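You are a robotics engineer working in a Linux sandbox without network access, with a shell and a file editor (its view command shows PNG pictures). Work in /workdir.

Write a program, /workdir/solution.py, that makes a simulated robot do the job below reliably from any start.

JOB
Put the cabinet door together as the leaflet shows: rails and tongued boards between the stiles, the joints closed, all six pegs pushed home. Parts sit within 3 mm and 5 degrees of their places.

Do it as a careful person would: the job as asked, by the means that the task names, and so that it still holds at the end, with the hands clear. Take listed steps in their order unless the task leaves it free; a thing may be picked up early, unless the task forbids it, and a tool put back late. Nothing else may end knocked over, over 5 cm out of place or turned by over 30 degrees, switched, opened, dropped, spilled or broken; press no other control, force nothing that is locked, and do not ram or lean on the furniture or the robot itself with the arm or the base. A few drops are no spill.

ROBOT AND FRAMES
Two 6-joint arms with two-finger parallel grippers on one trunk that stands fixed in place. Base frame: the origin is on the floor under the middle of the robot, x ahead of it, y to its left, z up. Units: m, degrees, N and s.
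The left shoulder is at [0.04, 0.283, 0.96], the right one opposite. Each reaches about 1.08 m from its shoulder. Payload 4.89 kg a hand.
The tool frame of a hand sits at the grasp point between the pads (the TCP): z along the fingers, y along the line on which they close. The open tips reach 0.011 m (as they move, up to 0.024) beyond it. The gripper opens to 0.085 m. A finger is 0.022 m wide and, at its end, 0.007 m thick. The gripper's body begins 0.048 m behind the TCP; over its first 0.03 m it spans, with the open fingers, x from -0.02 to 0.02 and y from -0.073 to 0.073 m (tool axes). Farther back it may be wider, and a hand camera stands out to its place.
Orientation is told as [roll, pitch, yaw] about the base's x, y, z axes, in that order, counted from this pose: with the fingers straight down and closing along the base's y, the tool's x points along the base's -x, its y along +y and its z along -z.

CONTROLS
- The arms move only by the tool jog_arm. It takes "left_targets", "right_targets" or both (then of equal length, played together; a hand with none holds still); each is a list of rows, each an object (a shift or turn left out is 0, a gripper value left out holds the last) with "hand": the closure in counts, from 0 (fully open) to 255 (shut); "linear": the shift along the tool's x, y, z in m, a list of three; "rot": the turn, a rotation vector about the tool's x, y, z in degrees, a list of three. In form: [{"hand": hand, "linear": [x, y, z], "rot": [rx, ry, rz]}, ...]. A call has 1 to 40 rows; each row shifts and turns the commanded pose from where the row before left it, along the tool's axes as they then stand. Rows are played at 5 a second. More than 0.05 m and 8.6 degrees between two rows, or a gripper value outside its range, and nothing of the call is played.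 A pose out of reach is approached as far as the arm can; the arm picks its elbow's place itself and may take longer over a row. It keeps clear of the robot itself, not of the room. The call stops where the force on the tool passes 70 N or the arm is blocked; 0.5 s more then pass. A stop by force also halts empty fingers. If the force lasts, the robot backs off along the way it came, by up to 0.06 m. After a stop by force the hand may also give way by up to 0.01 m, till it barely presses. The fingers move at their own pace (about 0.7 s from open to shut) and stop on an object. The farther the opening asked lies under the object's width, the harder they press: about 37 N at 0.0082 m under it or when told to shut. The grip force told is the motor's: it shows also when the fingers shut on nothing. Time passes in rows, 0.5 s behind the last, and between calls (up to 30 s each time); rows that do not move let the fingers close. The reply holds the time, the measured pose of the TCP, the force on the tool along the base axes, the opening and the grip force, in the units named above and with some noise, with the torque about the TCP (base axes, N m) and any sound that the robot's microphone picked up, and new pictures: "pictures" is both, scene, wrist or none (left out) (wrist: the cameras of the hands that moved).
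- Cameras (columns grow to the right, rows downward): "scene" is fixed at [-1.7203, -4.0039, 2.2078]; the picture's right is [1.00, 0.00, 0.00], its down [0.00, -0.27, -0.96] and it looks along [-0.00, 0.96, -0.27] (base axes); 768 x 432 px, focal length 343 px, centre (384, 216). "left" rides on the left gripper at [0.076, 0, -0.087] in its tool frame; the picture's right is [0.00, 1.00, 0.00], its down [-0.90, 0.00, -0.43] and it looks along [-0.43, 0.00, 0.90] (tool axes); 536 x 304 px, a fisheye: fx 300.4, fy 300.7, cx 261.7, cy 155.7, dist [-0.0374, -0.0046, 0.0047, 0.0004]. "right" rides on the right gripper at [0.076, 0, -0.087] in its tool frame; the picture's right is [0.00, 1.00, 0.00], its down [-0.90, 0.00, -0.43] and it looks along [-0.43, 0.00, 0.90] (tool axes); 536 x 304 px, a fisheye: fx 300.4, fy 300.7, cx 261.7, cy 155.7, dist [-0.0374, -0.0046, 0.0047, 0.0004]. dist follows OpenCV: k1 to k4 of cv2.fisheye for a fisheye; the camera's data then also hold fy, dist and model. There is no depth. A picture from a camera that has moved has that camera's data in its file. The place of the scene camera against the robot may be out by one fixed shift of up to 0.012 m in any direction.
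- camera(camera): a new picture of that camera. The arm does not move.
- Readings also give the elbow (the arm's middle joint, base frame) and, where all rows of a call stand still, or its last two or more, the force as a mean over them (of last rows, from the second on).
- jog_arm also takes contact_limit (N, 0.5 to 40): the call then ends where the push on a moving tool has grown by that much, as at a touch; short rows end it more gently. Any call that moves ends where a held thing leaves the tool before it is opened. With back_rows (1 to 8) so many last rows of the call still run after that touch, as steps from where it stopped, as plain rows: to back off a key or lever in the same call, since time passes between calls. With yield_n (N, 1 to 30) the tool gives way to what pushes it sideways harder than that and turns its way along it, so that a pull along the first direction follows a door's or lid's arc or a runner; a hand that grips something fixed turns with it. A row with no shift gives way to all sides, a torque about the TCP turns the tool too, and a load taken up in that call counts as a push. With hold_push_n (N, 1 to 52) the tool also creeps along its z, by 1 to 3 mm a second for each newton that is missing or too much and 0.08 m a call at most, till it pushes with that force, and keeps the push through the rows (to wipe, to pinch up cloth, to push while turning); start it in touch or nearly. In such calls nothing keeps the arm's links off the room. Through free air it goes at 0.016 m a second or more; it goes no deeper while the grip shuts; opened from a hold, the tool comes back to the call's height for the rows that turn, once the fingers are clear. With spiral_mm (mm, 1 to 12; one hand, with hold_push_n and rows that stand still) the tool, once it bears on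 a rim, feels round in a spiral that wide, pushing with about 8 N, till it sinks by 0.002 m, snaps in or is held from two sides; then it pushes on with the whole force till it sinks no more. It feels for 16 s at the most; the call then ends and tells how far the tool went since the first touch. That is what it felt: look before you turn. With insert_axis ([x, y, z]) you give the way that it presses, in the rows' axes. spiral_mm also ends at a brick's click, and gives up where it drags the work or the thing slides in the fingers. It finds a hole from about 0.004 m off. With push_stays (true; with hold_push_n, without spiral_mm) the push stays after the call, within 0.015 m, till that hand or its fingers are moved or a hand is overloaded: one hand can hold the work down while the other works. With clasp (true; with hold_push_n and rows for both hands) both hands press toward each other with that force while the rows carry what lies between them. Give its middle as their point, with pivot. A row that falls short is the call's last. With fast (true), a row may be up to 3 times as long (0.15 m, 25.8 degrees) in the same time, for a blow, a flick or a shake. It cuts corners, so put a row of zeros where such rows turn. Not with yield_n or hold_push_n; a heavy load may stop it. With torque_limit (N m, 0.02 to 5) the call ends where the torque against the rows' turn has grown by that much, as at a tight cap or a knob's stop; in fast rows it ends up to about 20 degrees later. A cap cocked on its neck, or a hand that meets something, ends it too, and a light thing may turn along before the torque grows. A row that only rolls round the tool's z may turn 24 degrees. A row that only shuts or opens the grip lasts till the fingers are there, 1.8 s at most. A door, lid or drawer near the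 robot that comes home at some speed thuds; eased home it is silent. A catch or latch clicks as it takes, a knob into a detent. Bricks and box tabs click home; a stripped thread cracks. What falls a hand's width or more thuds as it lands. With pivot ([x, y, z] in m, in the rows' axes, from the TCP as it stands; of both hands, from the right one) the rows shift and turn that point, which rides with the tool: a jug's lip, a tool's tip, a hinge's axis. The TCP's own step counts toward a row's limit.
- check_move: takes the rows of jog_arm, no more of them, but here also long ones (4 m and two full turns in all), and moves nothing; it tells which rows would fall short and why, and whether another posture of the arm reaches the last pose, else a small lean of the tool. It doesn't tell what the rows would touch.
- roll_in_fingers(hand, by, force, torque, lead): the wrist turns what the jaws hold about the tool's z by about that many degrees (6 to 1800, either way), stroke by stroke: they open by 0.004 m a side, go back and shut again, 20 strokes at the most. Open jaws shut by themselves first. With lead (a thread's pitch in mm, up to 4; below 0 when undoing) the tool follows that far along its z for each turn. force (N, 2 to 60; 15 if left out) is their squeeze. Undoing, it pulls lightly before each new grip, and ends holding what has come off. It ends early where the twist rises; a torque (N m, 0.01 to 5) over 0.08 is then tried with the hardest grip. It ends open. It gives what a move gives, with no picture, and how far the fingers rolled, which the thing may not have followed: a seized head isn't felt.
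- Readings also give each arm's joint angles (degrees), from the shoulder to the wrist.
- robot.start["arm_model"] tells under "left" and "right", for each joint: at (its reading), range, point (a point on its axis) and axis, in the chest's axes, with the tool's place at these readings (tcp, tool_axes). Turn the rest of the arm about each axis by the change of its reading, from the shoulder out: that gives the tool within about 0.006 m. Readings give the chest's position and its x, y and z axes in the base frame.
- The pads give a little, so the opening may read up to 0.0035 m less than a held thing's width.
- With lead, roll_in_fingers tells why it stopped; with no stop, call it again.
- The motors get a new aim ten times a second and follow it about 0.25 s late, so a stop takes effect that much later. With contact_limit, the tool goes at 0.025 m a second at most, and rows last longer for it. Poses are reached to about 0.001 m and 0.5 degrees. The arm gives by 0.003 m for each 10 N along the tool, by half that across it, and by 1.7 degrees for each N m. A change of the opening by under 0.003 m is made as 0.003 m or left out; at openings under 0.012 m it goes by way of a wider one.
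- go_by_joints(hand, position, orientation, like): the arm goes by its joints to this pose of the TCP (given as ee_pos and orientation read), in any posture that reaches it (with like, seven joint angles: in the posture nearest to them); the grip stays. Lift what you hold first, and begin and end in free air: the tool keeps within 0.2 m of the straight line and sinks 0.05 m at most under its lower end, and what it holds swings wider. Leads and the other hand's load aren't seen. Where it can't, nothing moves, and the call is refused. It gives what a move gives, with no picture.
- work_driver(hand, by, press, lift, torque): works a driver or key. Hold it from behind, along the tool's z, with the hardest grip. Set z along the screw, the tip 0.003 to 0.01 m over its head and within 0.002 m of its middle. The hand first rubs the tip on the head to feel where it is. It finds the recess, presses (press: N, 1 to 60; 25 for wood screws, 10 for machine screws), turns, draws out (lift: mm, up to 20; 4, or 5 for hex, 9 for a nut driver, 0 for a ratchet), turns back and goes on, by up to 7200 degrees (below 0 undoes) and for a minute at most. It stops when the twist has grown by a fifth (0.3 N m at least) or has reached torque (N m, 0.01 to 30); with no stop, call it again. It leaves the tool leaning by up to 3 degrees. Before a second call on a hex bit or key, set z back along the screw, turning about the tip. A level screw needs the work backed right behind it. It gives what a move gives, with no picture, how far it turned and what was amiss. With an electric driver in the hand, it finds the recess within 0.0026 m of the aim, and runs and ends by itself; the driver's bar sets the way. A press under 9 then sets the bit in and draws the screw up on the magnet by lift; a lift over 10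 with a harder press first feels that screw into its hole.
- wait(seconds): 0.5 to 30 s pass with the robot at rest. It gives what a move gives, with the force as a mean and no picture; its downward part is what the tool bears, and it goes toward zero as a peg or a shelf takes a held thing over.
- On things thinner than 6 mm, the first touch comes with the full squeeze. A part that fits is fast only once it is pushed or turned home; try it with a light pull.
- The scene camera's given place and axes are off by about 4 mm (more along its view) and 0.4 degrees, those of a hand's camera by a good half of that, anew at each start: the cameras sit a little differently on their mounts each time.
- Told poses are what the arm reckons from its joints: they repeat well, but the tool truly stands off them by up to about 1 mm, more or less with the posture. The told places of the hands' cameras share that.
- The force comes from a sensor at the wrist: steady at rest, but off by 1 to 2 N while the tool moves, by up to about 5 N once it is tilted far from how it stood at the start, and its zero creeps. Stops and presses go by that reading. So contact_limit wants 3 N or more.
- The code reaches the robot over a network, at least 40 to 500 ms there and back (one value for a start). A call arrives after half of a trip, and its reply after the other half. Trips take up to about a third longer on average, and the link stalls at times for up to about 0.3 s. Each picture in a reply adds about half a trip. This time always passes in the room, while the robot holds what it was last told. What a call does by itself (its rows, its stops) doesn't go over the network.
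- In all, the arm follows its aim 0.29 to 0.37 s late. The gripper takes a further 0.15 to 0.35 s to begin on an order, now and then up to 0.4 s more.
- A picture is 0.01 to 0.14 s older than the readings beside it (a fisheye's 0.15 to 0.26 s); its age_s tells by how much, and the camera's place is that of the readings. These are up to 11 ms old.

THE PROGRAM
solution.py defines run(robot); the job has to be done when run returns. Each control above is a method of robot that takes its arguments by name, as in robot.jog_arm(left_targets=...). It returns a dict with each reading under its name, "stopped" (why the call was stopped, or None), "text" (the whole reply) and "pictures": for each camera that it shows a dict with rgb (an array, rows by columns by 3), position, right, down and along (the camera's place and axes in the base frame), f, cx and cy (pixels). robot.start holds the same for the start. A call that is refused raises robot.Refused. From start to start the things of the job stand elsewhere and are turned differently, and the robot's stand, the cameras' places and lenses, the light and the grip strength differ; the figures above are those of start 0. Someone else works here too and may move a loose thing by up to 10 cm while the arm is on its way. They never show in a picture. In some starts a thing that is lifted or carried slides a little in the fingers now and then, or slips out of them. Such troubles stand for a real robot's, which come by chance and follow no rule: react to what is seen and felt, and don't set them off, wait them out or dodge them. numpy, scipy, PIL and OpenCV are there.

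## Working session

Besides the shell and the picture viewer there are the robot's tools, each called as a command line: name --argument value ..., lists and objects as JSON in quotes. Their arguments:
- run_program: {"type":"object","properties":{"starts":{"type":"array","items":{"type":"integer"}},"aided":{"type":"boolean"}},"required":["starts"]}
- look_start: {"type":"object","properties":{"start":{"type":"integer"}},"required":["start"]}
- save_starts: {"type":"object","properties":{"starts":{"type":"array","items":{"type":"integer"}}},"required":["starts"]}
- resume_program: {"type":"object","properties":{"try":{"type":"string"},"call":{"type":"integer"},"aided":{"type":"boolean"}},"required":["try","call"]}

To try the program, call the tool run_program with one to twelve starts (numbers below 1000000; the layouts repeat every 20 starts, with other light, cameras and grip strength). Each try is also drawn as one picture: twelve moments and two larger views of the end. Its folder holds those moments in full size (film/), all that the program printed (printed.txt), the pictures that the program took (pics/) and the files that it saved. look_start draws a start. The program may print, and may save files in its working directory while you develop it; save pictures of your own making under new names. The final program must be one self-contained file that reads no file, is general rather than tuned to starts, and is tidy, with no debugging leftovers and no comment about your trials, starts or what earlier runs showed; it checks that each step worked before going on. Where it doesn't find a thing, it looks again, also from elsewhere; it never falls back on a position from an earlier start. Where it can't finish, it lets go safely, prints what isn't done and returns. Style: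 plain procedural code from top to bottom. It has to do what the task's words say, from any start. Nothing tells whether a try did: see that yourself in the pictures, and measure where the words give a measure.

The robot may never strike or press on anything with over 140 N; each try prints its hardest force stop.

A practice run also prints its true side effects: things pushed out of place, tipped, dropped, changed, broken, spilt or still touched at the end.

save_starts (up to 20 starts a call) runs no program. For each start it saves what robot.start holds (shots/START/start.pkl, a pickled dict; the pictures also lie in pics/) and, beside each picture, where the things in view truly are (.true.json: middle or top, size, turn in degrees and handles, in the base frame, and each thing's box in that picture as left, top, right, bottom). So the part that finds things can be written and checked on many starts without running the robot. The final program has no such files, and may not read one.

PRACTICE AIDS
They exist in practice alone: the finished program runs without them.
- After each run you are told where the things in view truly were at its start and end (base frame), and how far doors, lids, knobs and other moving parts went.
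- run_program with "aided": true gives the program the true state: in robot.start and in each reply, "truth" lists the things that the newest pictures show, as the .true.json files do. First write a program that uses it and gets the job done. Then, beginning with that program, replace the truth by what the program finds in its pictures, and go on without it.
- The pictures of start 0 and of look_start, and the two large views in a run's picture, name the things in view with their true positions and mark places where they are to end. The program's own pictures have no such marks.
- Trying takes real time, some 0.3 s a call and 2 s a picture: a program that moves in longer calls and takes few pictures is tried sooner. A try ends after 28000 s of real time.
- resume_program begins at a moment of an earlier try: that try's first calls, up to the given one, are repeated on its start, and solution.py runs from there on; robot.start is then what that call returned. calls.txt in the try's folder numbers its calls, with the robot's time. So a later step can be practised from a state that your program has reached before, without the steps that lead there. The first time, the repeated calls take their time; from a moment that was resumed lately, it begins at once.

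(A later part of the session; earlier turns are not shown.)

```bash
cd /workdir && cat src/70_pegs.py src/90_run.py; cat dev/build.py dev/wrap.py dev/ed.py dev/l.sh dev/sm.sh dev/at.py dev/e2.py
```

```text
# ---------------------------------------------------------------- pegs

PEG_HOLES = [(x, y) for y in (HOLE_Y, 0.164 - HOLE_Y) for x in JOINTS]
STILE_TOP, HOLE_DEPTH, PEG_OPENING = 0.022, 0.019, 0.021


def standing(top, yaw):
    """The frame of a peg that stands with its top at this point."""
    axes = turn(yaw) @ [[0, 0, -1], [0, 1, 0], [1, 0, 0]]
    return make_frame(top - axes @ [PEG_LENGTH / 2, 0, PEG_WIDTH / 2], axes)


def peg_grasp(lean):
    """The tool's pose, in a peg's frame, that takes it by its top end with the fingers so far off its axis."""
    frame = tool_frame(np.zeros(3), 0, lean)
    frame[:3, 3] = -0.007 * UP - frame[:3, 2] * (finger_reach(PEG_WIDTH) - 0.006)
    return np.linalg.inv(standing(np.zeros(3), 0)) @ frame


def over_peg(hand, top, grasp):
    """The tool's pose at a standing peg, turned away from its arm."""
    return standing(top, bearing(top - ARM_BASE[hand])) @ grasp


def slot_top(slot):
    return to_world(parts_of("peg block")[0].pose, [slot, 0, PEG_TOP_IN_BLOCK])


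def hole_top(hole, depth):
    """Where the top of a peg is that sits so deep in a hole."""
    return to_world(S.door.pose, [*hole, STILE_TOP + PEG_LENGTH - depth])


def plan_peg(hole):
    """The hand, the slot and the grasp with which a peg gets to this hole most nearly upright."""
    for lean in np.arange(0, 45, 5) * DEGREE:
        grasp, options = peg_grasp(lean), []
        for hand, slot in itertools.product(HANDS, S.slots):
            frames = np.array([over_peg(hand, top, grasp) for top in (slot_top(slot), hole_top(hole, 0))])
            room = min(slack(hand, frames).min(), slack(hand, shifted(frames, HOVER * UP)).min())
            options.append((min(room, 0.03), -np.linalg.norm(slot_top(slot) - hole_top(hole, 0)), hand, slot))
        room, _, hand, slot = max(options)
        if room > 0.008:
            return hand, slot, grasp
    raise Trouble("no arm gets from the pegs to the hole")


def draw_peg(hole):
    """Draws a peg for this hole out of the block."""
    block, (hand, slot, grasp) = parts_of("peg block")[0], plan_peg(hole)
    hover_over(block, hand, over_peg(hand, slot_top(slot), grasp))
    close_in(hand, over_peg(hand, slot_top(slot), grasp), PEG_OPENING)
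    set_fingers(hand, SHUT)
    if abs(opening(hand) - PEG_WIDTH) > 0.003:
        let_go(hand, PEG_OPENING)
        raise Trouble("the fingers missed the peg")
    S.slots.remove(slot)
    block.boxes = boxes_of("peg block")[:1] + [post(x, 0, 0.006, PEG_TOP_IN_BLOCK) for x in S.slots]
    take_hold(hand, new_part("peg", (*slot_top(slot)[:2], 0)), grasp)
    follow(hand, line(hand, S.aim[hand], shifted(S.aim[hand], 0.02 * UP), 0.004), None)


def held_top(hand):
    """Where the top of the held peg is."""
    return transform(tool_pose(hand) @ np.linalg.inv(S.held[hand].grasp), np.array([[PEG_LENGTH / 2, 0, PEG_WIDTH / 2]]))[0]


def start_peg(hand, hole):
    """Takes the held peg to a hole and sets it in. If it lands on the rim, the hand feels for the hole."""
    grasp = S.held[hand].grasp
    travel(hand, over_peg(hand, hole_top(hole, -0.03), grasp))
    relocate_door([take_view(hand)])
    reset_aim(hand)
    follow(hand, line(hand, S.aim[hand], over_peg(hand, hole_top(hole, -0.004), grasp), 0.006), None)
    go(hand, over_peg(hand, hole_top(hole, HOLE_DEPTH - 0.002), grasp), 0.002, contact_limit=20)
    if holds(hand) and held_top(hand)[2] > hole_top(hole, 0.003)[2]:
        down = (-UP @ S.aim[hand][:3, :3]).tolist()
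        S.reading = S.robot.jog_arm(**{hand + "_targets": [{}] * 3}, hold_push_n=15, spiral_mm=4, insert_axis=down)
        reset_aim(hand)
    offset = held_top(hand) - hole_top(hole, 0)
    if offset[2] > -0.003 or not holds(hand):
        follow(hand, line(hand, S.aim[hand], shifted(S.aim[hand], 0.03 * UP), 0.006), None)
        raise Trouble("the peg did not find its hole")
    S.depths[hole], S.door.pose = -offset[2], S.door.pose + [*offset[:2], 0]
    S.door.boxes.append(post(*hole, 0.006, STILE_TOP + PEG_LENGTH + offset[2]))
    let_go(hand, PEG_OPENING)


def press_peg(hole, force):
    """Pushes a peg down with the shut finger tips, and feels how deep it then sits."""
    top, options = hole_top(hole, S.depths[hole]), []
    for lean, hand in itertools.product(np.arange(0, 35, 5) * DEGREE, sorted(HANDS, key=lambda h: np.linalg.norm(top - S.aim[h][:3, 3]))):
        frame = tool_frame(top, bearing(top - ARM_BASE[hand]), lean)
        frame[:3, 3] -= frame[:3, 2] * (finger_reach(SHUT) + 0.004 * np.sin(lean))
        options.append((min(slack(hand, frame), slack(hand, shifted(frame, HOVER * UP)), 0.01), hand, frame))
    _, hand, frame = max(options, key=lambda option: option[0])
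    travel(hand, shifted(frame, 0.012 * UP), SHUT)
    idle, push, shift, arrived = tool_force(hand), np.zeros(3), np.zeros(3), True
    while arrived and push[2] < force - 4 and shift[2] > -0.05:
        shift += [0.0002 * push[0], 0.0002 * push[1], -0.00045 * min(force - push[2], 25)]
        arrived = go(hand, shifted(frame, shift), 0.004)
        push = tool_force(hand) - idle
    S.depths[hole] += frame[2, 3] - tool_pose(hand)[2, 3]
    relaxed = shifted(frame, (tool_pose(hand)[2, 3] - frame[2, 3]) * UP)
    move(hand, line(hand, S.aim[hand], relaxed, 0.006) + line(hand, relaxed, shifted(frame, 0.03 * UP), 0.01))


def set_peg(hole):
    """Puts a peg into a hole and pushes it home."""
    if hole not in S.depths:
        if not any(S.held.values()):
            draw_peg(hole)
        start_peg(max(HANDS, key=holds), hole)
    press_peg(hole, 50)
    if S.depths[hole] < HOLE_DEPTH:
        press_peg(hole, 62)
    if abs(S.depths[hole] - HOLE_DEPTH) > 0.002:
        raise Trouble("the peg is not home")


# ---------------------------------------------------------------- the job

def begin(robot):
    S.robot, S.reading = robot, robot.start
    S.bench, S.mount = 0.74, {hand: np.zeros(6) for hand in HANDS}
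    S.aim, S.doubt, S.held, S.backing = {}, {}, {hand: None for hand in HANDS}, None
    for hand in HANDS:
        reset_aim(hand)
    S.ahead = bearing(S.aim["left"][:3, 3] + S.aim["right"][:3, 3])
    S.hub, S.middle = (depth * heading(S.ahead) + S.bench * UP for depth in (0.6, 0.82))
    S.obstacles = np.zeros(MAP_SHAPE, np.uint8)
    S.parts = [new_part(kind, (0, 0, 0)) for kind in SIZE for _ in range(COUNT[kind])]
    for part in S.parts:
        part.lost = True
    S.door = parts_of("plain stile")[0]
    S.steps = [(kind, seat) for kind in SEATS for seat in SEATS[kind]]
    S.slots, S.holes, S.depths = list(SLOTS), list(PEG_HOLES), {}


def free_hands(keep=()):
    """Notes what has slipped, sets down what is still held unless it is of a kind to keep, and takes the hands off the door."""
    for hand, held in S.held.items():
        if held and not (holds(hand) and held.part.kind in keep):
            held.part.pose, held.part.lost = pose_in_hand(hand), True
            S.parts = parts_but(held.part) + [held.part]
            if holds(hand):
                height = transform(S.aim[hand], held.points)[:, 2].min() - S.bench
                go(hand, shifted(S.aim[hand], -height * UP), 0.004, contact_limit=7)
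                let_go(hand, opening(hand) + 0.01)
            S.held[hand] = None
        stand_back(hand)


def attempt(step, *details):
    """Does a step. After trouble it frees the hands, looks the place over, finds what is missing and tries again."""
    scene = None
    for tries_left in range(7, -1, -1):
        try:
            if scene is not None:
                free_hands(keep=["peg"])
                update(views_of(scene, 0.3), S.parts)
            find_lost()
            return step(*details)
        except Trouble as trouble:
            if not tries_left:
                raise
            print(f"{trouble}; trying again")
            scene = S.scene


def assemble():
    survey()
    choose_site()
    attempt(lay_stile)
    while S.steps:
        kind, seat = S.steps[0]
        attempt(fit_part, kind, seat)
        S.steps.pop(0)
        if kind == "board" and abs(seat[0]) < 0.07:
            attempt(square_rails)
    while S.holes:
        attempt(set_peg, S.holes[0])
        S.holes.pop(0)


def run(robot):
    begin(robot)
    try:
        assemble()
        print("The door is together, and all six pegs are home.")
    except (Trouble, robot.Refused) as trouble:
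        kinds = [kind for kind, _ in S.steps] + ["peg"] * len(S.holes)
        print(f"Stopped: {trouble}. Not fitted:", ", ".join(f"{kinds.count(kind)} x {kind}" for kind in dict.fromkeys(kinds)))
        free_hands()
    for hand in HANDS:
        with contextlib.suppress(Trouble):
            park(hand)
import sys,glob,base64,re
# build.py final | dev [experiment.py] [state.bin]
src=''.join(open(f).read() for f in sorted(glob.glob('/workdir/src/*.py')))
if sys.argv[1]!='final':
    src+=open('/workdir/dev/wrap.py').read()
    for a in sys.argv[2:]:
        if a.endswith('.py'): src+='\n'+open(a).read()
        else: src+=f"\n_BLOB={base64.b64encode(open(a,'rb').read())!r}\n_AT={int(re.search(r'state_([0-9]+)',a).group(1))}\n"
compile(src,'solution.py','exec')
open('/workdir/solution.py','w').write(src)
print(len(src.splitlines()),'lines')


# ======== dev wrapper ========
import pickle as _pk, traceback as _tb, sys as _sys, time as _time, zlib as _z, base64 as _b64
np.set_printoptions(precision=4, suppress=True, linewidth=220)
_LOG = open("log.txt", "w")
_N = [0]
def _log(*a):
    print(*a, file=_LOG); _LOG.flush()
def _stack():
    f, names = _sys._getframe(2), []
    while f:
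        if f.f_code.co_filename == _stack.__code__.co_filename and not f.f_code.co_name.startswith(("_", "<")) and f.f_code.co_name not in ("run", "move", "go", "call"):
            names.append(f.f_code.co_name)
        f = f.f_back
    return ">".join(names[::-1][-4:])
_KIND = {'plain door stile':'plain stile','knobbed door stile':'knobbed stile','door rail':'rail','tongued board':'board','peg block':'peg block'}
_TRUTH = []
def _things(r):
    t = r.get("truth")
    return (t["things"] if isinstance(t, dict) else t) or []
def _terr(part):
    c = [t for t in _TRUTH if _KIND.get(t["name"]) == part.kind]
    if not c: return None
    t = min(c, key=lambda t: np.linalg.norm(part.pose[:2] - t["centre"][:2]))
    yaw = np.radians(t["yaw"] + {'plain stile':180,'rail':90,'board':90}.get(part.kind, 0))
    e = relative([*t["centre"][:2], yaw], part.pose)
    return "(%.1f %.1f %.1f)" % (e[0]*1000, e[1]*1000, np.degrees(wrap(e[2], 2*np.pi if "stile" in part.kind else np.pi)))
class _Proxy:
    def __init__(s, r): s.r = r; s.start = r.start; s.Refused = r.Refused
    def __getattr__(s, name):
        def call(**k):
            _N[0] += 1
            opts = {a: b for a, b in k.items() if not a.endswith("_targets")}
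            try:
                r = getattr(s.r, name)(**k)
            except s.r.Refused as e:
                _log(_N[0], _stack(), name, "REFUSED", e); raise
            if name == "camera":
                _TRUTH[:] = _things(r)
                _log(_N[0], _stack(), "camera", k["camera"])
                return r
            hs = [a[:-8] for a in k if a.endswith("_targets")] or [k.get("hand", "left")]
            notes = [l[:230] for l in r["text"].split("\n") if l.strip() and not l.startswith(("time", "left_", "right_", "chest", "right joints", "left joints", "head"))]
            h = hs[0]; o = OTHER[h]
            if h + "_ee_pos" in r:
                _log(_N[0], f"t={r['time']:.0f}", _stack(), h[0].upper(), len(k.get(h + "_targets", [])), opts or "", r[h + "_ee_pos"], r[h + "_orientation"], "F", r[h + "_contact_force"], "w", r[h + "_gripper_width"], ("g%.0f" % r[h + "_gripper_force"]) if abs(r[h + "_gripper_force"]) > 1 else "",
                     ("oF", r[o + "_contact_force"], r[o + "_ee_pos"][2]) if np.linalg.norm(r[o + "_contact_force"]) > 4 else "", notes or "")
            else:
                _log(_N[0], _stack(), name, notes)
            return r
        return call
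_match0 = match
def match(views, part, others):
    out = _match0(views, part, others)
    if _sys._getframe(1).f_code.co_name not in ("search", "relocate") or out[0] > 0.75:
        _log("     match", _sys._getframe(1).f_code.co_name, part.kind, np.round([part.pose[0], part.pose[1], np.degrees(wrap(part.pose[2]))], 4).tolist(), "%.2f %.2f" % out, _terr(part) or "")
    return out
_init0 = Trouble.__init__
def _tinit(s, *a):
    _log("  !! TROUBLE", _stack(), *a); _init0(s, *a)
Trouble.__init__ = _tinit
def _save(name):
    d = {k: v for k, v in vars(S).items() if k not in ("robot",)}
    d["reading"] = {k: v for k, v in S.reading.items() if k not in ("pictures", "truth")}
    ids = {}
    def enc(v):
        if isinstance(v, Part): return ("__part__", ids.setdefault(id(v), len(ids)), dict(vars(v)))
        if type(v) is list: return [enc(x) for x in v]
        return v
    open(f"state_{_N[0]:04d}_{name}.bin", "wb").write(_z.compress(_pk.dumps({k: enc(v) for k, v in d.items()})))
    _log("== saved", name, _N[0])
def _load(robot, blob, n):
    made = {}
    def dec(v):
        if type(v) is tuple and len(v) == 3 and type(v[0]) is str and v[0] == "__part__": return made.setdefault(v[1], Part(**v[2]))
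        if type(v) is list: return [dec(x) for x in v]
        return v
    for k, v in _pk.loads(_z.decompress(_b64.b64decode(blob))).items(): setattr(S, k, dec(v))
    S.robot = robot; _N[0] = n; S.backing = getattr(S, 'backing', None); S.slots = getattr(S, 'slots', list(SLOTS))
    for p in S.parts:
        if p is not S.door: p.boxes = boxes_of(p.kind); p.points, p.normals = outline_of(p.kind)
_run0 = run
def run(robot):
    t = _time.time()
    if "_BLOB" in globals(): _resume()
    try:
        (_main if "_main" in globals() else _run0)(_Proxy(robot))
    except Exception:
        _log(_tb.format_exc()); print(_tb.format_exc()[-200:])
    print("calls", _N[0], "real", round(_time.time() - t))
_se0 = seat_error
def seat_error(part, seat):
    e = _se0(part, seat)
    if _sys._getframe(1).f_code.co_name == "fit_part": _log("     seat_error", _sys._getframe(1).f_code.co_name, part.kind, seat[0], "side %.1f out %.1f turn %.2f" % (e[0]*1000, e[1]*1000, np.degrees(e[2])))
    return e
_rel0 = relocate
def relocate(views, part, poses):
    _rel0(views, part, poses)
    sh = _match0(views, part, known_parts())[0]
    if sh <= 0.75: _log("     relocate weak", part.kind, "%.2f" % sh, _terr(part) or "")
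    if part is S.door and len(parts_of("rail")) == 0 and not part.lost:
        st = new_part("plain stile", part.pose); rails = [new_part("rail", compose(st.pose, s)) for s in SEATS["rail"]]
        fit(views, [st], rails); o = []
        for r, s in zip(rails, SEATS["rail"]):
            fit(views, [r], [st] + parts_of("knobbed stile"), reaches=(0.004, 0.003, 0.002, 0.002)); e = relative(part.pose, r.pose) - s
            o.append("%.1f/%.1f" % ((e[0] - 0.076 * e[2]) * 1000, e[1] * 1000))
        _log("     tenons", *o, "door", np.round(relative(S.site, part.pose) * [1000, 1000, 57.3], 1))
_carry0 = carry
def carry(part, plan):
    _carry0(part, plan)
    e = relative(plan.goal, part.pose) * [1000, 1000, 57.3]
    if np.abs(e).max() > 2: _log("     LAID OFF", part.kind, np.round(e, 1))
_grip0 = grip
def grip(part, plan, alone=True):
    _grip0(part, plan, alone); g = S.held[plan.hand].grasp
    d = np.linalg.inv(plan.grasp) @ g
    _log("     grip", part.kind, plan.hand, "in tool mm", np.round(d[:3, 3] * 1000, 1), "deg", np.round(Rotation.from_matrix(d[:3, :3]).as_rotvec(degrees=True), 2))
    return g
_att0 = attempt
def attempt(step, *details):
    if _N[0] > _SAVED[0] and not any(S.held.values()): _save(step.__name__ + "_" + (str(details[0]).split()[0].strip("(,") if details else "")); _SAVED[0] = _N[0]
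    return _att0(step, *details)
_SAVED = [0]
_pp0 = press_peg
def press_peg(hole, f):
    d = S.depths[hole]; _pp0(hole, f); _log("     peg depth %.1f -> %.1f" % (d * 1000, S.depths[hole] * 1000))
def print(*a, **k):
    import builtins
    if k or "trying again" not in str(a[0]): builtins.print(*a, **k)
def _resume():
    _b, _s, _c = begin, survey, choose_site
    def b(robot): _load(robot, _BLOB, _AT); S.holes = getattr(S, "holes", list(PEG_HOLES)); S.depths = getattr(S, "depths", {}); _SAVED[0] = _AT
    globals().update(begin=b, survey=lambda: None, choose_site=lambda: None)
    if len(_pk.loads(_z.decompress(_b64.b64decode(_BLOB)))["steps"]) < 8: globals().update(lay_stile=lambda: None)
def sub(f,a,b):
    f='/workdir/'+f; s=open(f).read(); assert s.count(a)==1,(f,a,s.count(a)); open(f,'w').write(s.replace(a,b))
def swap(f,name,new):
    """replace top-level def name by new text"""
    import re
    f='/workdir/'+f; s=open(f).read()
    m=re.search(r'^(@[^\n]*\n)?def '+name+r'\(.*?(?=^\S|\Z)',s,re.S|re.M) if False else None
    lines=s.split('\n'); i=next(k for k,l in enumerate(lines) if l.startswith('def '+name+'(')); j=i+1
    while j<len(lines) and (lines[j]=='' or lines[j][0] in ' )'): j+=1
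    lines[i:j]=(new.strip('\n').split('\n')+['','']) if new.strip() else []
    if j>=len(s.split('\n')) and new.strip(): lines.append('')
    open(f,'w').write('\n'.join(lines))
#!/bin/bash
# l.sh run from to [mode]
python3 dev/lg.py runs/$1 $2 $3 ${4:-m} | grep -v -E "tenons|travel>follow [LR].*w [0-9.]+ *$|park>" | sed -E 's/(assemble|attempt|fit_part|set_peg|take_for_sliding)>//g; s/grip>grip/grip/; s/press_peg>press_peg/press_peg/; s/ t=[0-9]+//; s/seat_error fit_part//; s/ +/ /g' | cut -c1-${W:-170}
#!/bin/bash
# sm.sh run [extra-pattern]
grep -E "TROUBLE|saved|seat_error|LAID|weak|Error${2:+|$2}" runs/$1/log.txt | sed "s/seat_error fit_part//; s/attempt>//; s/fit_part>//; s/; the commanded.*//; s/'contact_limit': //; s/the force on the tool changed by as much as was asked/LIMIT/; s/stopped in row/stop/; s/the held thing left the tool/LEFT/" | tr -d ',' | cut -c1-${W:-200}
# helpers: picture + logged pose for a match line
exec(open('/workdir/dev/lib.py').read())
import os
def state_before(run,n):
    fs=[f for f in sorted(glob.glob(run+'/state_*.bin')) if int(re.search(r'state_(\d+)',f).group(1))<=n]
    load(fs[-1]); return fs[-1]
def calls_matching(run,pat):
    out=[];n=0
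    for l in open(run+'/log.txt'):
        m=re.match(r'(\d+) ',l)
        if m:n=int(m.group(1))
        if re.search(pat,l): out.append((n,l.strip()))
    return out
def pic_at(run,n,width=OPEN):
    c=[c for c in cams(run) if c[0]<=n][-1]; return picview(c[2],width)
def pose_of(line):
    m=re.search(r'\[([-\d.]+), ([-\d.]+), ([-\d.]+)\]',line); x,y,a=map(float,m.groups()); return np.array([x,y,np.radians(a)])
def grid_im(ims,cols):
    ims=list(ims)
    while len(ims)%cols: ims.append(np.zeros_like(ims[0]))
    return np.vstack([np.hstack(ims[i:i+cols]) for i in range(0,len(ims),cols)])
def _main(robot):
    begin(robot)
    for hole, off in zip(PEG_HOLES, ((-1.0, 0), (-1.7, 0), (1.0, 0), (1.7, 0), (0, 1.5))):
        draw_peg(hole); hand = max(HANDS, key=holds); grasp = S.held[hand].grasp
        move(hand, [S.aim[hand]], None)
        travel(hand, over_peg(hand, hole_top(hole, -0.03), grasp))
        relocate_door([take_view(hand)]); reset_aim(hand)
        f0 = over_peg(hand, hole_top(hole, 0), grasp); ax = f0[:3, :3] * [-1, 1, -1]
        f0 = shifted(f0, ax @ [off[0] / 1000, off[1] / 1000, 0])
        go(hand, shifted(f0, 0.003 * UP), 0.006); idle = tool_force(hand); take_view(hand)
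        _log("EXP", hole, off)
        for d in (0, 1.5, 3, 5, 7, 9, 12, 15, 18, 22, 26):
            go(hand, shifted(f0, -d / 1000 * UP), 0.002)
            _log("EXP   cmd", d, "pos", np.round((tool_pose(hand) - f0)[:3, 3] @ ax * 1000, 1), "F", np.round((tool_force(hand) - idle) @ ax, 1), "M", np.round(np.array(S.reading[hand + "_moment"]) @ ax, 2))
            if (tool_force(hand) - idle)[2] > 35 or (tool_pose(hand) - f0)[2, 3] < -0.0175: break
        take_view(hand)
        go(hand, shifted(f0, (tool_pose(hand) - f0)[2, 3] * UP), 0.004)
        S.door.boxes.append(post(*hole, 0.006, 0.055)); let_go(hand, PEG_OPENING); take_view(hand)
```

```bash
cd /workdir && ls runs | tail -20; grep -h -B1 -A0 "spiral_mm" runs/030*/log.txt runs/029*/log.txt runs/028*/log.txt 2>/dev/null | cut -c1-420 | head -20; grep -n "press_peg" runs/030_start103/log.txt | tail -14 | cut -c1-260
```

```text
023_start1
024_start1
025_start1
026_start1
027_start1
028_start1
029_start1
030_start100
030_start102
030_start103
030_start104
030_start105
030_start106
030_start107
030_start108
030_start109
030_start110
030_start111
030_start118
031_start1
543 t=1348 attempt>set_peg>start_peg>follow L 5  [0.6768, 0.1257, 0.8116] [0.3, 0.1, -25.6] F [1.0, 1.3, -0.3] w 0.0097 g44  
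544 t=1352 attempt>attempt>set_peg>start_peg L 3 {'hold_push_n': 15, 'spiral_mm': 4, 'insert_axis': [-0.0016503723521945229, -0.0050179402435358835, 0.9999860481760791]} [0.6771, 0.125, 0.7894] [-0.1, 0.0, -25.6] F [0.3, 1.3, 1.8] w 0.0097 g44  ['the left tool went since the first touch: [0.0, 0.0002, -0.0162]', 'stopped in row 3 (left hand): it sank and bears again, or is held from two sides; the commanded pose is n
--
558 t=1384 attempt>set_peg>start_peg>follow L 5  [0.6635, -0.022, 0.8118] [0.1, -0.2, -36.1] F [0.6, 0.9, 0.2] w 0.0097 g44  
559 t=1403 attempt>attempt>set_peg>start_peg L 3 {'hold_push_n': 15, 'spiral_mm': 4, 'insert_axis': [0.0032877774951457508, -0.0016514454726552063, 0.9999932316005911]} [0.6672, -0.0194, 0.7895] [0.2, -0.5, -36.2] F [2.0, -1.0, 7.7] w 0.0097 g44  ['the left tool went since the first touch: [0.0038, 0.0025, -0.0165]']
--
574 t=1438 attempt>set_peg>start_peg>follow L 5  [0.6541, -0.1661, 0.8122] [0.0, -0.4, -44.4] F [1.1, 1.2, -0.2] w 0.0097 g44  
575 t=1445 attempt>attempt>set_peg>start_peg L 3 {'hold_push_n': 15, 'spiral_mm': 4, 'insert_axis': [0.006612028269765407, -6.903008575574678e-05, 0.9999781379195284]} [0.6535, -0.1681, 0.7896] [-0.2, -0.2, -44.4] F [0.9, 1.5, 1.6] w 0.0097 g44  ['the left tool went since the first touch: [-0.0006, -0.002, -0.019]', 'stopped in row 3 (left hand): it sank and bears again, or is held from two sides; the commanded pose 
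--
589 t=1479 attempt>set_peg>start_peg>follow L 5  [0.8354, 0.1113, 0.8128] [0.3, -0.3, -21.8] F [0.6, 1.0, 0.2] w 0.0097 g44  
590 t=1484 attempt>attempt>set_peg>start_peg L 3 {'hold_push_n': 15, 'spiral_mm': 4, 'insert_axis': [0.005042870280215621, -0.004961149888171634, 0.9999749779125094]} [0.8342, 0.1118, 0.7892] [0.2, -0.2, -21.8] F [1.4, 0.9, 1.4] w 0.0097 g44  ['the left tool went since the first touch: [-0.0007, 0.0002, -0.0173]', 'stopped in row 3 (left hand): it sank and bears again, or is held from two sides; the commanded pose is
--
604 t=1516 attempt>set_peg>start_peg>follow L 5  [0.8199, -0.0352, 0.811] [0.0, -0.3, -30.9] F [0.9, 0.7, -0.2] w 0.0097 g44  
605 t=1534 attempt>attempt>set_peg>start_peg L 3 {'hold_push_n': 15, 'spiral_mm': 4, 'insert_axis': [0.004998455054811325, 1.3558495761297337e-06, 0.9999875076445838]} [0.8149, -0.0372, 0.7989] [-0.3, -0.9, -31.0] F [3.0, -4.1, 6.8] w 0.0097 g44  ['the left tool went since the first touch: [-0.0046, -0.0021, -0.007]']
--
620 t=1572 attempt>set_peg>start_peg>follow L 5  [0.7956, -0.1821, 0.811] [-0.1, -15.0, -39.3] F [1.4, 1.2, -0.4] w 0.0097 g44  
621 t=1590 attempt>attempt>set_peg>start_peg L 3 {'hold_push_n': 15, 'spiral_mm': 4, 'insert_axis': [0.25888466773967256, 0.0016020114983511659, 0.965906911854594]} [0.796, -0.1772, 0.8005] [-0.1, -15.2, -38.8] F [-4.8, -0.9, 6.9] w 0.0097 g44  ['the left tool went since the first touch: [0.0006, 0.0051, -0.0058]']
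1202:778 t=1559 attempt>set_peg>press_peg>press_peg R 3  [0.6702, -0.0588, 0.7938] [-0.3, -0.5, 30.7] F [-9.7, -3.8, 48.8] w 0.0 g19  ['stops so far: 1, the hardest at 142 N']
1203:779 t=1562 attempt>set_peg>press_peg>press_peg R 8  [0.6698, -0.0591, 0.8238] [-0.1, 0.0, 30.6] F [0.3, -0.1, 0.4] w 0.0 g23  ['stops so far: 1, the hardest at 142 N']
1210:782 t=1566 press_peg>press_peg>travel>follow R 8  [0.6697, -0.0599, 0.8058] [0.3, 0.0, 30.5] F [0.3, -0.5, 1.2] w 0.0 g22  ['stops so far: 1, the hardest at 142 N']
1211:783 t=1568 attempt>set_peg>press_peg>press_peg R 6  [0.6701, -0.0588, 0.7939] [-0.3, 0.0, 30.6] F [-5.7, -2.6, 25.8] w 0.0 g19  ['stops so far: 1, the hardest at 142 N']
1212:784 t=1570 attempt>set_peg>press_peg>press_peg R 3  [0.6701, -0.0588, 0.7936] [-0.3, -0.2, 30.5] F [-9.8, -4.1, 48.8] w 0.0 g19  ['stops so far: 1, the hardest at 142 N']
1213:785 t=1572 attempt>set_peg>press_peg>press_peg R 8  [0.67, -0.06, 0.8233] [-0.1, 0.2, 30.5] F [0.1, -0.3, 0.3] w 0.0 g22  ['stops so far: 1, the hardest at 142 N']
1220:788 t=1577 press_peg>press_peg>travel>follow R 8  [0.67, -0.0596, 0.8053] [-0.1, -0.2, 30.4] F [0.5, -0.4, 1.4] w 0.0 g23  ['stops so far: 1, the hardest at 142 N']
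1221:789 t=1579 attempt>set_peg>press_peg>press_peg R 6  [0.6701, -0.0591, 0.7941] [-0.3, -0.3, 30.4] F [-6.3, -3.3, 26.5] w 0.0 g19  ['stops so far: 1, the hardest at 142 N']
1222:790 t=1580 attempt>set_peg>press_peg>press_peg R 3  [0.6701, -0.0591, 0.7939] [-0.2, -0.6, 30.5] F [-7.2, -3.9, 48.4] w 0.0 g19  ['stops so far: 1, the hardest at 142 N']
1223:791 t=1583 attempt>set_peg>press_peg>press_peg R 7  [0.6696, -0.0589, 0.8228] [0.1, 0.0, 30.4] F [0.7, -0.3, 0.3] w 0.0 g23  ['stops so far: 1, the hardest at 142 N']
1230:794 t=1588 press_peg>press_peg>travel>follow R 8  [0.6695, -0.0598, 0.806] [-0.2, -0.1, 30.3] F [0.7, -0.5, 1.1] w 0.0 g21  ['stops so far: 1, the hardest at 142 N']
1231:795 t=1590 attempt>set_peg>press_peg>press_peg R 6  [0.6697, -0.059, 0.7938] [-0.4, -0.2, 30.3] F [-5.4, -3.1, 26.2] w 0.0 g19  ['stops so far: 1, the hardest at 142 N']
1232:796 t=1591 attempt>set_peg>press_peg>press_peg R 3  [0.6697, -0.0591, 0.7936] [-0.3, -0.5, 30.3] F [-9.4, -3.8, 49.2] w 0.0 g19  ['stops so far: 1, the hardest at 142 N']
1233:797 t=1593 attempt>set_peg>press_peg>press_peg R 8  [0.6699, -0.0588, 0.8234] [-0.1, 0.0, 30.3] F [0.3, -0.4, 0.4] w 0.0 g21  ['stops so far: 1, the hardest at 142 N']
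```

```bash
cd /workdir && cat dev/lib.py dev/ev.py; for r in 103 105 110 111; do echo == $r; grep -E "start_peg [LR] |peg depth|draw_peg>set_fingers" runs/030_start$r/log.txt | sed -E 's/(assemble|attempt|set_peg)>//g' | cut -c1-190; done
```

```text
import glob,sys,pickle,time,zlib
import numpy as np
src=''.join(open(f).read() for f in sorted(glob.glob('/workdir/src/*.py')))
exec(compile(src,'all','exec'),globals())
np.set_printoptions(precision=4,suppress=True,linewidth=200)
def load(path):
    made={}
    def dec(v):
        if type(v) is tuple and len(v)==3 and type(v[0]) is str and v[0]=="__part__": return made.setdefault(v[1],Part(**v[2]))
        if type(v) is list: return [dec(x) for x in v]
        return v
    for k,v in pickle.loads(zlib.decompress(open(path,'rb').read())).items(): setattr(S,k,dec(v))
def draw(view,parts,sc=2,reach=0.002):
    im=cv2.resize(view.rgb.astype(np.uint8)[...,::-1].copy(),None,fx=sc,fy=sc,interpolation=cv2.INTER_CUBIC)
    cs,_=cv2.findContours(cv2.resize(1-view.clear,None,fx=sc,fy=sc),cv2.RETR_LIST,cv2.CHAIN_APPROX_NONE); cv2.drawContours(im,cs,-1,(255,128,0),1)
    for p in parts:
        pts,nr=visible_outline(view,p,parts)
        off,sl,f=find_edges(view,pts,nr,reach)
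        for q,o,ff in zip(project(view,pts),off,f):
            cv2.circle(im,tuple(np.round((q+0.5)*sc-0.5).astype(int).tolist()),1,(0,255,0) if ff and abs(o)<1 else (0,0,255),-1)
    return im[::-1,::-1].copy()
def topview(views=None,half=0.65,step=0.0025):
    grid=plane_grid(S.middle,half,step,0)
    im=np.full(grid.shape,90,np.uint8) if views is None else np.clip(np.exp(np.nan_to_num(mosaic(views,grid)))-10,0,255).astype(np.uint8)[...,::-1].copy()
    h=height_map(S.parts)[map_cells(grid)]
    for m,c in ((h==255,(0,0,255)),((h>0)&(h<255),(0,255,0)),(S.off_bench[map_cells(grid)]==0,(255,255,0))):
        cs,_=cv2.findContours(m.astype(np.uint8),cv2.RETR_LIST,cv2.CHAIN_APPROX_NONE); cv2.drawContours(im,cs,-1,c,1)
    return im.transpose(1,0,2)[::-1,::-1].copy()
import json
from PIL import Image
def picview(path,width=OPEN):
    j=json.load(open(path+'.json')); hand=path.split('_')[-1]
    j['rgb']=np.array(Image.open(path+'.png').convert('RGB'))
    A=np.array([j['right'],j['down'],j['along']])
    M=np.array([[0,1,0],[-0.9,0,-0.43],[-0.43,0,0.9]]); M/=np.linalg.norm(M,axis=1,keepdims=True)
    R=A.T@M
    frame=make_frame(np.array(j['position'])-R@CAMERA,R)
    return make_view(j,hand,frame,width)
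import re
def cams(run):
    """[(call, stack, path)]"""
    fs=sorted(glob.glob(run+'/pics/*[ft|ht]t.png'),key=lambda f:int(f.split('/')[-1].split('_')[0])); fs=[f for f in fs if f.endswith(('left.png','right.png'))]
    ls=[l.split() for l in open(run+'/log.txt') if ' camera ' in l]
    return [(int(l[0]),l[1],f[:-4]) for l,f in zip(ls,fs[len(fs)-len(ls):])]
def rect(v,pose,x0,x1,y0,y1,step,z):
    xs=np.arange(x0,x1,step); ys=np.arange(y1,y0,-step)
    g=to_world(pose,np.stack(np.broadcast_arrays(xs[None],ys[:,None],z),-1))
    u,w=np.moveaxis(project(v,g).astype(np.float32),-1,0)
    return cv2.remap(v.rgb[...,::-1].copy(),u,w,cv2.INTER_CUBIC).clip(0,255).astype(np.uint8)
exec(open('/workdir/dev/at.py').read())
import collections
new_fe=find_edges
ns=dict(globals()); exec(open('/tmp/vision_old.py').read(),ns); old_fe=ns['find_edges']
res=collections.defaultdict(list)
for run in sorted(glob.glob('runs/030_*')):
    cs=cams(run); byn={c[0]:c for c in cs}; state_before(run,60); seen=set()
    for n,l in calls_matching(run,r'match (update|grip) (rail|board|knobbed stile) '):
        if n not in byn or n<45: continue
        kind=re.search(r'match \w+ ([a-z ]+) \[',l).group(1); st=byn[n][1]
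        if n in seen or not ('grip>take_view' in st or 'look_here' in st): continue
        seen.add(n); g='match grip' in l
        v=picview(byn[n][2],SIZE[kind][1] if g else OPEN); out=[]
        for fe in (new_fe,):
            globals()['find_edges']=fe
            p=new_part(kind,pose_of(l)); fit([v],[p],reaches=(0.003,0.002)); sh=match([v],p,[])[0]; d=relative(pose_of(l),p.pose)
            fp=[]
            for dx in (-0.015,0.015):
                q=new_part(kind,compose(p.pose,(dx,0,0))); fit([v],[q],reaches=(0.003,0.002) if g else (0.007,0.004,0.002,0.002)); 
                if abs(relative(p.pose,q.pose)[0])>0.003: fp.append(match([v],q,[])[0])
            out+=[sh,max(fp,default=0),d[0]*1000,d[1]*1000]
        res[kind,g].append(out)
for k,r in res.items():
    r=np.array(r); print(k,len(r))
    for nm,o in (('new',0),): print('  ',nm,'share pct 0/5/25/50',np.percentile(r[:,o],[0,5,25,50]).round(2),'false 50/90/100',np.percentile(r[:,o+1],[50,90,100]).round(2),'dx',np.percentile(r[:,o+2],[5,50,95]).round(2),'dy',np.percentile(r[:,o+3],[5,95]).round(2))
== 103
721 t=1452 draw_peg>set_fingers R 1  [0.6752, 0.1714, 0.7953] [-0.1, 0.1, 43.8] F [0.0, -0.3, 1.6] w 0.0097 g28  
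726 t=1462 start_peg R 11 {'contact_limit': 20} [0.6735, 0.0885, 0.795] [-0.2, -0.2, 39.6] F [-2.9, -0.8, 10.0] w 0.0097 g28  
     peg depth 13.0 -> 19.5
739 t=1488 draw_peg>set_fingers L 1  [0.6863, 0.2079, 0.796] [0.1, -0.1, -18.8] F [0.2, -0.5, -1.0] w 0.0097 g29  
744 t=1499 start_peg L 11 {'contact_limit': 20} [0.6724, -0.0609, 0.8018] [0.1, -0.7, -38.2] F [0.8, -3.5, 17.6] w 0.0097 g29  
     peg depth 6.2 -> 25.7
     peg depth 25.7 -> 27.1
     peg depth 27.1 -> 27.0
     peg depth 27.0 -> 27.1
     peg depth 27.1 -> 27.2
     peg depth 27.2 -> 27.4
     peg depth 27.4 -> 27.1
     peg depth 27.1 -> 27.4
== 105
512 t=1108 draw_peg>set_fingers R 1  [0.6831, 0.1761, 0.7979] [-0.3, -0.1, 43.6] F [-0.6, -1.1, -0.6] w 0.0096 g21  
517 t=1118 start_peg R 11 {'contact_limit': 20} [0.6568, 0.0864, 0.797] [-0.1, 0.2, 40.0] F [-2.4, -2.3, 8.3] w 0.0096 g20  
     peg depth 12.0 -> 19.8
531 t=1147 draw_peg>set_fingers L 1  [0.6798, 0.2136, 0.7965] [0.1, 0.0, -18.3] F [0.1, 0.4, -0.1] w 0.0099 g21  
536 t=1158 start_peg L 11 {'contact_limit': 20} [0.6556, -0.0613, 0.7955] [0.1, -0.3, -39.3] F [-1.3, -1.3, 8.2] w 0.0096 g21  
     peg depth 13.5 -> 19.9
548 t=1182 draw_peg>set_fingers L 1  [0.6766, 0.2515, 0.7966] [-0.2, 0.0, -15.5] F [0.7, 0.3, 0.0] w 0.0099 g21  
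553 t=1195 start_peg L 11 {'contact_limit': 20} [0.6553, -0.21, 0.7975] [0.0, -0.3, -46.6] F [1.1, 0.4, 10.8] w 0.0096 g20  
     peg depth 11.5 -> 19.4
570 t=1231 draw_peg>set_fingers L 1  [0.6724, 0.2903, 0.7971] [0.0, 0.1, -12.0] F [0.2, 0.0, 0.1] w 0.0096 g21  
575 t=1242 start_peg L 11 {'contact_limit': 20} [0.8077, 0.0857, 0.7943] [0.4, 0.0, -24.3] F [0.7, 0.7, 4.5] w 0.0096 g21  
     peg depth 14.7 -> 20.2
587 t=1266 draw_peg>set_fingers L 1  [0.6697, 0.3278, 0.7969] [-0.1, -0.2, -8.7] F [1.0, 0.2, 0.0] w 0.0096 g21  
592 t=1277 start_peg L 11 {'contact_limit': 20} [0.8078, -0.0613, 0.7965] [-0.3, 0.0, -32.7] F [0.0, -1.3, 8.2] w 0.0096 g21  
     peg depth 12.5 -> 20.0
605 t=1303 draw_peg>set_fingers L 1  [0.6597, 0.3661, 0.7969] [-0.1, -20.0, -5.2] F [0.7, 0.1, 0.4] w 0.0096 g21  
610 t=1315 start_peg L 11 {'contact_limit': 20} [0.8029, -0.2057, 0.7935] [-0.1, -20.3, -40.0] F [0.7, -1.5, 3.4] w 0.0096 g21  
     peg depth 14.4 -> 19.6
== 110
575 t=1122 draw_peg>set_fingers L 1  [0.6975, 0.1807, 0.7957] [-0.2, 0.0, -20.1] F [-0.4, -0.2, 0.3] w 0.0096 g39  
580 t=1131 start_peg L 11 {'contact_limit': 20} [0.6761, 0.0966, 0.7953] [0.2, 0.0, -27.7] F [-2.1, 0.7, 8.0] w 0.0096 g39  
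     peg depth 13.4 -> 19.5
592 t=1152 draw_peg>set_fingers L 1  [0.702, 0.2182, 0.7964] [-0.1, -0.1, -17.5] F [-0.7, -0.5, 0.2] w 0.0096 g38  
597 t=1162 start_peg L 11 {'contact_limit': 20} [0.6639, -0.0506, 0.7939] [-0.2, 0.1, -37.8] F [-2.1, -1.9, 5.3] w 0.0096 g39  
     peg depth 14.8 -> 19.8
609 t=1184 draw_peg>set_fingers L 1  [0.7067, 0.2562, 0.7966] [0.2, 0.0, -14.4] F [-0.4, -0.3, 0.3] w 0.0096 g39  
614 t=1195 start_peg L 11 {'contact_limit': 20} [0.6518, -0.1978, 0.7953] [-0.1, 0.1, -46.3] F [-1.7, 1.5, 8.8] w 0.0096 g39  
     peg depth 13.4 -> 19.5
627 t=1219 draw_peg>set_fingers L 1  [0.7108, 0.2945, 0.7971] [-0.1, -0.1, -11.0] F [-0.2, -0.3, 0.5] w 0.0096 g39  
632 t=1229 start_peg L 11 {'contact_limit': 20} [0.8283, 0.0843, 0.7961] [-0.1, 0.0, -23.7] F [-1.8, 0.4, 6.3] w 0.0096 g39  
     peg depth 12.6 -> 18.9
     peg depth 18.9 -> 19.6
649 t=1258 draw_peg>set_fingers L 1  [0.7143, 0.333, 0.7972] [0.3, -5.1, -7.7] F [-0.5, -0.2, 0.4] w 0.0096 g39  ['stops so far: 1, the hardest at 70 N']
654 t=1269 start_peg L 11 {'contact_limit': 20} [0.8144, -0.0621, 0.7964] [-0.2, -4.7, -32.5] F [-2.3, 0.6, 7.6] w 0.0096 g39  ['stops so far: 1, the hardest at 70 N']
     peg depth 12.2 -> 19.6
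669 t=1301 draw_peg>set_fingers L 1  [0.7158, 0.3711, 0.7956] [0.2, -19.7, -4.3] F [-0.8, -0.4, 0.8] w 0.0096 g39  ['stops so far: 1, the hardest at 70 N']
674 t=1313 start_peg L 11 {'contact_limit': 20} [0.7987, -0.2071, 0.7993] [0.1, -20.5, -40.3] F [-0.8, -1.0, 13.3] w 0.0096 g38  ['stops so far: 1, the hardest at 70 N']
     peg depth 8.3 -> 19.7
== 111
502 t=1145 draw_peg>set_fingers L 1  [0.7234, 0.2202, 0.7973] [0.1, -0.1, -16.5] F [0.9, 1.8, 0.2] w 0.0096 g32  
507 t=1156 start_peg L 11 {'contact_limit': 20} [0.6773, 0.1446, 0.7966] [0.1, -0.1, -24.2] F [0.3, 0.7, 11.2] w 0.0096 g32  
     peg depth 12.7 -> 19.4
518 t=1178 draw_peg>set_fingers L 1  [0.7244, 0.2587, 0.7965] [-0.3, -0.1, -13.6] F [1.0, 1.9, 0.7] w 0.0096 g32  ['stops so far: 1, the hardest at 70 N']
523 t=1190 start_peg L 11 {'contact_limit': 20} [0.6734, -0.0029, 0.7945] [-0.2, -0.2, -35.0] F [-1.0, 0.4, 5.4] w 0.0096 g32  ['stops so far: 1, the hardest at 70 N']
     peg depth 14.8 -> 19.9
535 t=1215 draw_peg>set_fingers L 1  [0.7262, 0.2961, 0.797] [-0.1, 0.1, -10.8] F [1.3, 1.4, 0.5] w 0.0096 g31  ['stops so far: 1, the hardest at 70 N']
540 t=1228 start_peg L 11 {'contact_limit': 20} [0.6713, -0.1508, 0.7999] [0.1, -0.4, -43.0] F [0.8, 1.2, 15.5] w 0.0096 g32  ['stops so far: 1, the hardest at 70 N']
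     peg depth 9.4 -> 32.8
     peg depth 32.8 -> 28.7
     peg depth 28.7 -> 30.4
     peg depth 30.4 -> 29.7
     peg depth 29.7 -> 29.6
     peg depth 29.6 -> 29.5
     peg depth 29.5 -> 29.5
     peg depth 29.5 -> 29.4
```

```bash
cd /workdir && grep EXP runs/031_start1/log.txt | cut -c1-120; grep -n "press_peg" runs/030_start103/log.txt | sed -n 8,20p | sed -E 's/(attempt|set_peg|press_peg)>//g' | cut -c1-200
```

```text
EXP (-0.148, 0.006) (-1.0, 0)
EXP   cmd 0 pos [ 0.9 -0.1  0.5] F [0.1 0.3 0. ] M [-0.18  0.01  0.02]
EXP   cmd 1.5 pos [ 1.1 -0.  -1.4] F [0.4 0.3 0. ] M [-0.2   0.07  0.02]
EXP   cmd 3 pos [ 1.1 -0.  -1.6] F [0.3 0.3 2.1] M [-0.18  0.07  0.02]
EXP   cmd 5 pos [ 1.4 -0.4 -3.3] F [ 1.4 -0.7  2.7] M [-0.19  0.04  0.  ]
EXP   cmd 7 pos [ 1.3 -0.3 -3.9] F [ 2.6 -1.3  5. ] M [-0.22  0.02  0.  ]
EXP   cmd 9 pos [ 1.2 -0.3 -5.9] F [ 3.  -1.   4.8] M [-0.28  0.02  0.02]
EXP   cmd 12 pos [ 1.2 -0.2 -8. ] F [ 2.4 -1.5  6.9] M [-0.22  0.03  0.01]
EXP   cmd 15 pos [  1.3  -0.3 -11.5] F [ 2.8 -1.7  6. ] M [-0.16  0.03  0.01]
EXP   cmd 18 pos [  1.4   0.  -14.6] F [ 1.1 -1.9  6.8] M [-0.27  0.05  0.  ]
EXP   cmd 22 pos [  1.3  -0.  -17.6] F [ 1.8 -1.5  7.9] M [-0.23  0.04  0.  ]
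EXP (0.0, 0.006) (-1.7, 0)
EXP   cmd 0 pos [-0.2  0.3 -0.2] F [-0.4 -0.   0.2] M [-0.17  0.03  0.01]
EXP   cmd 1.5 pos [-0.2  0.2 -1.6] F [-0.2 -0.   1.4] M [-0.19 -0.01  0.01]
EXP   cmd 3 pos [-0.   0.1 -1.9] F [ 0.3 -0.2  2.4] M [-0.18 -0.03  0.01]
EXP   cmd 5 pos [ 0.5  0.1 -2.7] F [ 0.8 -0.4  4.9] M [-0.18 -0.09  0.01]
EXP   cmd 7 pos [ 0.6  0.3 -3. ] F [ 0.  -1.7  8. ] M [-0.22 -0.1   0.02]
EXP   cmd 9 pos [ 0.3  0.  -4. ] F [ 1.3 -1.  10. ] M [-0.23 -0.09  0.01]
EXP   cmd 12 pos [ 0.3  0.1 -6.8] F [ 0.9 -1.2 10.1] M [-0.22 -0.04 -0.01]
EXP   cmd 15 pos [  0.6   0.1 -10. ] F [ 0.7 -0.8 10.5] M [-0.24 -0.06  0.  ]
EXP   cmd 18 pos [  0.7   0.1 -12.9] F [ 1.1 -1.  10.7] M [-0.24  0.01  0.01]
EXP   cmd 22 pos [  0.6   0.1 -17.1] F [ 1.8 -1.1 10.6] M [-0.2   0.04  0.01]
EXP   cmd 26 pos [  0.7  -0.  -19.2] F [ 0.5 -1.4 13.5] M [-0.17 -0.02  0.  ]
EXP (0.148, 0.006) (1.0, 0)
EXP   cmd 0 pos [0.  0.2 0.4] F [-0.4 -0.1  0. ] M [-0.17 -0.01  0.  ]
EXP   cmd 1.5 pos [ 0.   0.1 -0.7] F [-1.5 -0.9  2.4] M [-0.25  0.08  0.  ]
EXP   cmd 3 pos [-0.4 -0.6 -1.9] F [-2.1 -1.   2.8] M [-0.23  0.02  0.02]
EXP   cmd 5 pos [-0.2 -0.6 -2. ] F [-3.7 -1.5  6.6] M [-0.24  0.07  0.02]
EXP   cmd 7 pos [ 0.2 -0.4 -3.8] F [-2.3 -1.4  6.3] M [-0.23  0.15  0.02]
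EXP   cmd 9 pos [ 0.2 -0.4 -5.6] F [-3.9 -1.5  7.3] M [-0.2   0.16  0.01]
EXP   cmd 12 pos [ 0.3 -0.5 -7.9] F [-4.5 -1.6  8.5] M [-0.25  0.18  0.  ]
EXP   cmd 15 pos [  0.   -0.4 -11.4] F [-2.3 -0.4  7.4] M [-0.2   0.06 -0.01]
EXP   cmd 18 pos [ -0.1  -0.6 -15. ] F [-1.9 -0.1  7.5] M [-0.24  0.13  0.  ]
EXP   cmd 22 pos [  0.1  -0.5 -17.6] F [-4.1 -1.3  8.5] M [-0.3   0.17  0.  ]
EXP (-0.148, 0.158) (1.7, 0)
EXP   cmd 0 pos [0.4 0.4 0.2] F [-0.4 -0.1  0.3] M [-0.18  0.11 -0.01]
EXP   cmd 1.5 pos [0.4 0.4 0.2] F [-1.4 -0.5  3.9] M [-0.13  0.1   0.  ]
EXP   cmd 3 pos [0.5 0.4 0.2] F [-1.8 -0.5  5.9] M [-0.14  0.15  0.  ]
EXP   cmd 5 pos [0.5 0.3 0.1] F [-2.7 -0.4  9.4] M [-0.17  0.2   0.  ]
EXP   cmd 7 pos [0.7 0.2 0.1] F [-3.7 -0.6 13.1] M [-0.15  0.23  0.  ]
EXP   cmd 9 pos [0.8 0.2 0.1] F [-4.9 -0.6 16.5] M [-0.16  0.26 -0.01]
EXP   cmd 12 pos [0.8 0.2 0.1] F [-4.3 -0.  21.8] M [-0.16  0.24 -0.01]
EXP   cmd 15 pos [ 1.1  0.3 -0.4] F [-3.8 -1.7 25.9] M [-0.22  0.18 -0.02]
EXP   cmd 18 pos [ 2.2 -0.  -2.7] F [-2.1 -1.5 26. ] M [-0.26  0.16  0.  ]
EXP   cmd 22 pos [ 1.9 -0.  -6. ] F [-3.1 -1.  26.6] M [-0.24  0.19 -0.02]
EXP   cmd 26 pos [  2.4   0.  -10.8] F [-2.8 -1.4 26.5] M [-0.22  0.16  0.  ]
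EXP (0.0, 0.158) (0, 1.5)
EXP   cmd 0 pos [ 0.3  0.8 -0.3] F [-0.6  0.1 -0.4] M [-0.17 -0.   -0.01]
EXP   cmd 1.5 pos [ 0.3  0.7 -0.6] F [-0.8  0.1  2.8] M [-0.19  0.08  0.  ]
EXP   cmd 3 pos [ 0.3  0.8 -0.6] F [-1.5  0.2  5.5] M [-0.17  0.09  0.  ]
EXP   cmd 5 pos [ 0.5  0.7 -0.6] F [-2.1 -0.1  8.7] M [-0.15  0.15  0.01]
EXP   cmd 7 pos [ 0.7  0.6 -0.6] F [-2.6 -0.2 12.1] M [-0.18  0.2   0.01]
EXP   cmd 9 pos [ 0.8  0.3 -0.8] F [-3.4 -0.  15.7] M [-0.19  0.19  0.  ]
EXP   cmd 12 pos [ 0.9  0.4 -0.9] F [-1.4 -1.  19.8] M [-0.2   0.15  0.  ]
EXP   cmd 15 pos [ 1.4  0.1 -1.1] F [-1.8 -1.3 23.8] M [-0.2   0.08  0.  ]
EXP   cmd 18 pos [ 3.2  0.1 -2.9] F [ 2.3 -2.5 24.7] M [-0.19  0.08 -0.01]
EXP   cmd 22 pos [  1.2  -0.5 -15.5] F [-1.6 -3.6 12. ] M [-0.31  0.11  0.01]
EXP   cmd 26 pos [  0.9  -0.7 -18.8] F [-0.8 -3.5 12.5] M [-0.3   0.11  0.01]
1157:749 t=1508 press_peg L 3  [0.6759, -0.0646, 0.8087] [0.0, -1.5, -37.8] F [1.0, -2.9, 27.1] w 0.0 g24  
1158:750 t=1509 press_peg L 3  [0.6773, -0.0659, 0.8072] [0.1, -2.1, -38.1] F [0.6, -2.4, 42.4] w 0.0 g23  
1159:751 t=1510 press_peg L 1  [0.6746, -0.0636, 0.7953] [0.1, -1.1, -38.1] F [-0.6, 0.0, 4.1] w 0.0 g19  ['stops so far: 1, the hardest at 142 N', 'stopped in row 1 (left hand): the force on the tool
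1160:752 t=1512 press_peg L 6  [0.6731, -0.0608, 0.8435] [0.0, 0.0, -38.1] F [-0.3, 0.0, -1.1] w 0.0 g24  ['stops so far: 1, the hardest at 142 N']
1168:756 t=1522 travel>follow R 8  [0.6696, -0.0605, 0.8079] [0.2, -0.1, 30.5] F [0.4, 0.3, 1.3] w 0.0 g24  ['stops so far: 1, the hardest at 142 N']
1169:757 t=1524 press_peg R 6  [0.67, -0.0592, 0.7942] [0.1, -0.2, 30.5] F [-4.9, -3.1, 21.5] w 0.0 g19  ['stops so far: 1, the hardest at 142 N']
1170:758 t=1525 press_peg R 3  [0.67, -0.0592, 0.794] [0.1, -0.5, 30.5] F [-8.5, -3.7, 44.6] w 0.0 g19  ['stops so far: 1, the hardest at 142 N']
1171:759 t=1526 press_peg R 1  [0.6698, -0.0591, 0.7939] [-0.3, -0.9, 30.5] F [-5.3, -1.9, 50.0] w 0.0 g19  ['stops so far: 1, the hardest at 142 N']
1172:760 t=1528 press_peg R 9  [0.67, -0.0593, 0.8248] [0.0, 0.0, 30.6] F [0.1, -0.4, 0.8] w 0.0 g23  ['stops so far: 1, the hardest at 142 N']
1179:763 t=1533 travel>follow R 8  [0.6698, -0.0598, 0.8051] [-0.2, 0.0, 30.6] F [0.1, -0.3, 1.2] w 0.0 g16  ['stops so far: 1, the hardest at 142 N']
1180:764 t=1535 press_peg R 6  [0.6702, -0.0592, 0.7942] [-0.2, -0.2, 30.6] F [-4.6, -0.6, 24.1] w 0.0 g19  ['stops so far: 1, the hardest at 142 N']
1181:765 t=1537 press_peg R 3  [0.6701, -0.0591, 0.794] [-0.4, -0.5, 30.7] F [-8.8, -3.5, 46.9] w 0.0 g19  ['stops so far: 1, the hardest at 142 N']
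1182:766 t=1538 press_peg R 1  [0.67, -0.0592, 0.794] [-0.5, -0.9, 30.7] F [-4.4, -2.0, 50.1] w 0.0 g19  ['stops so far: 1, the hardest at 142 N']
```

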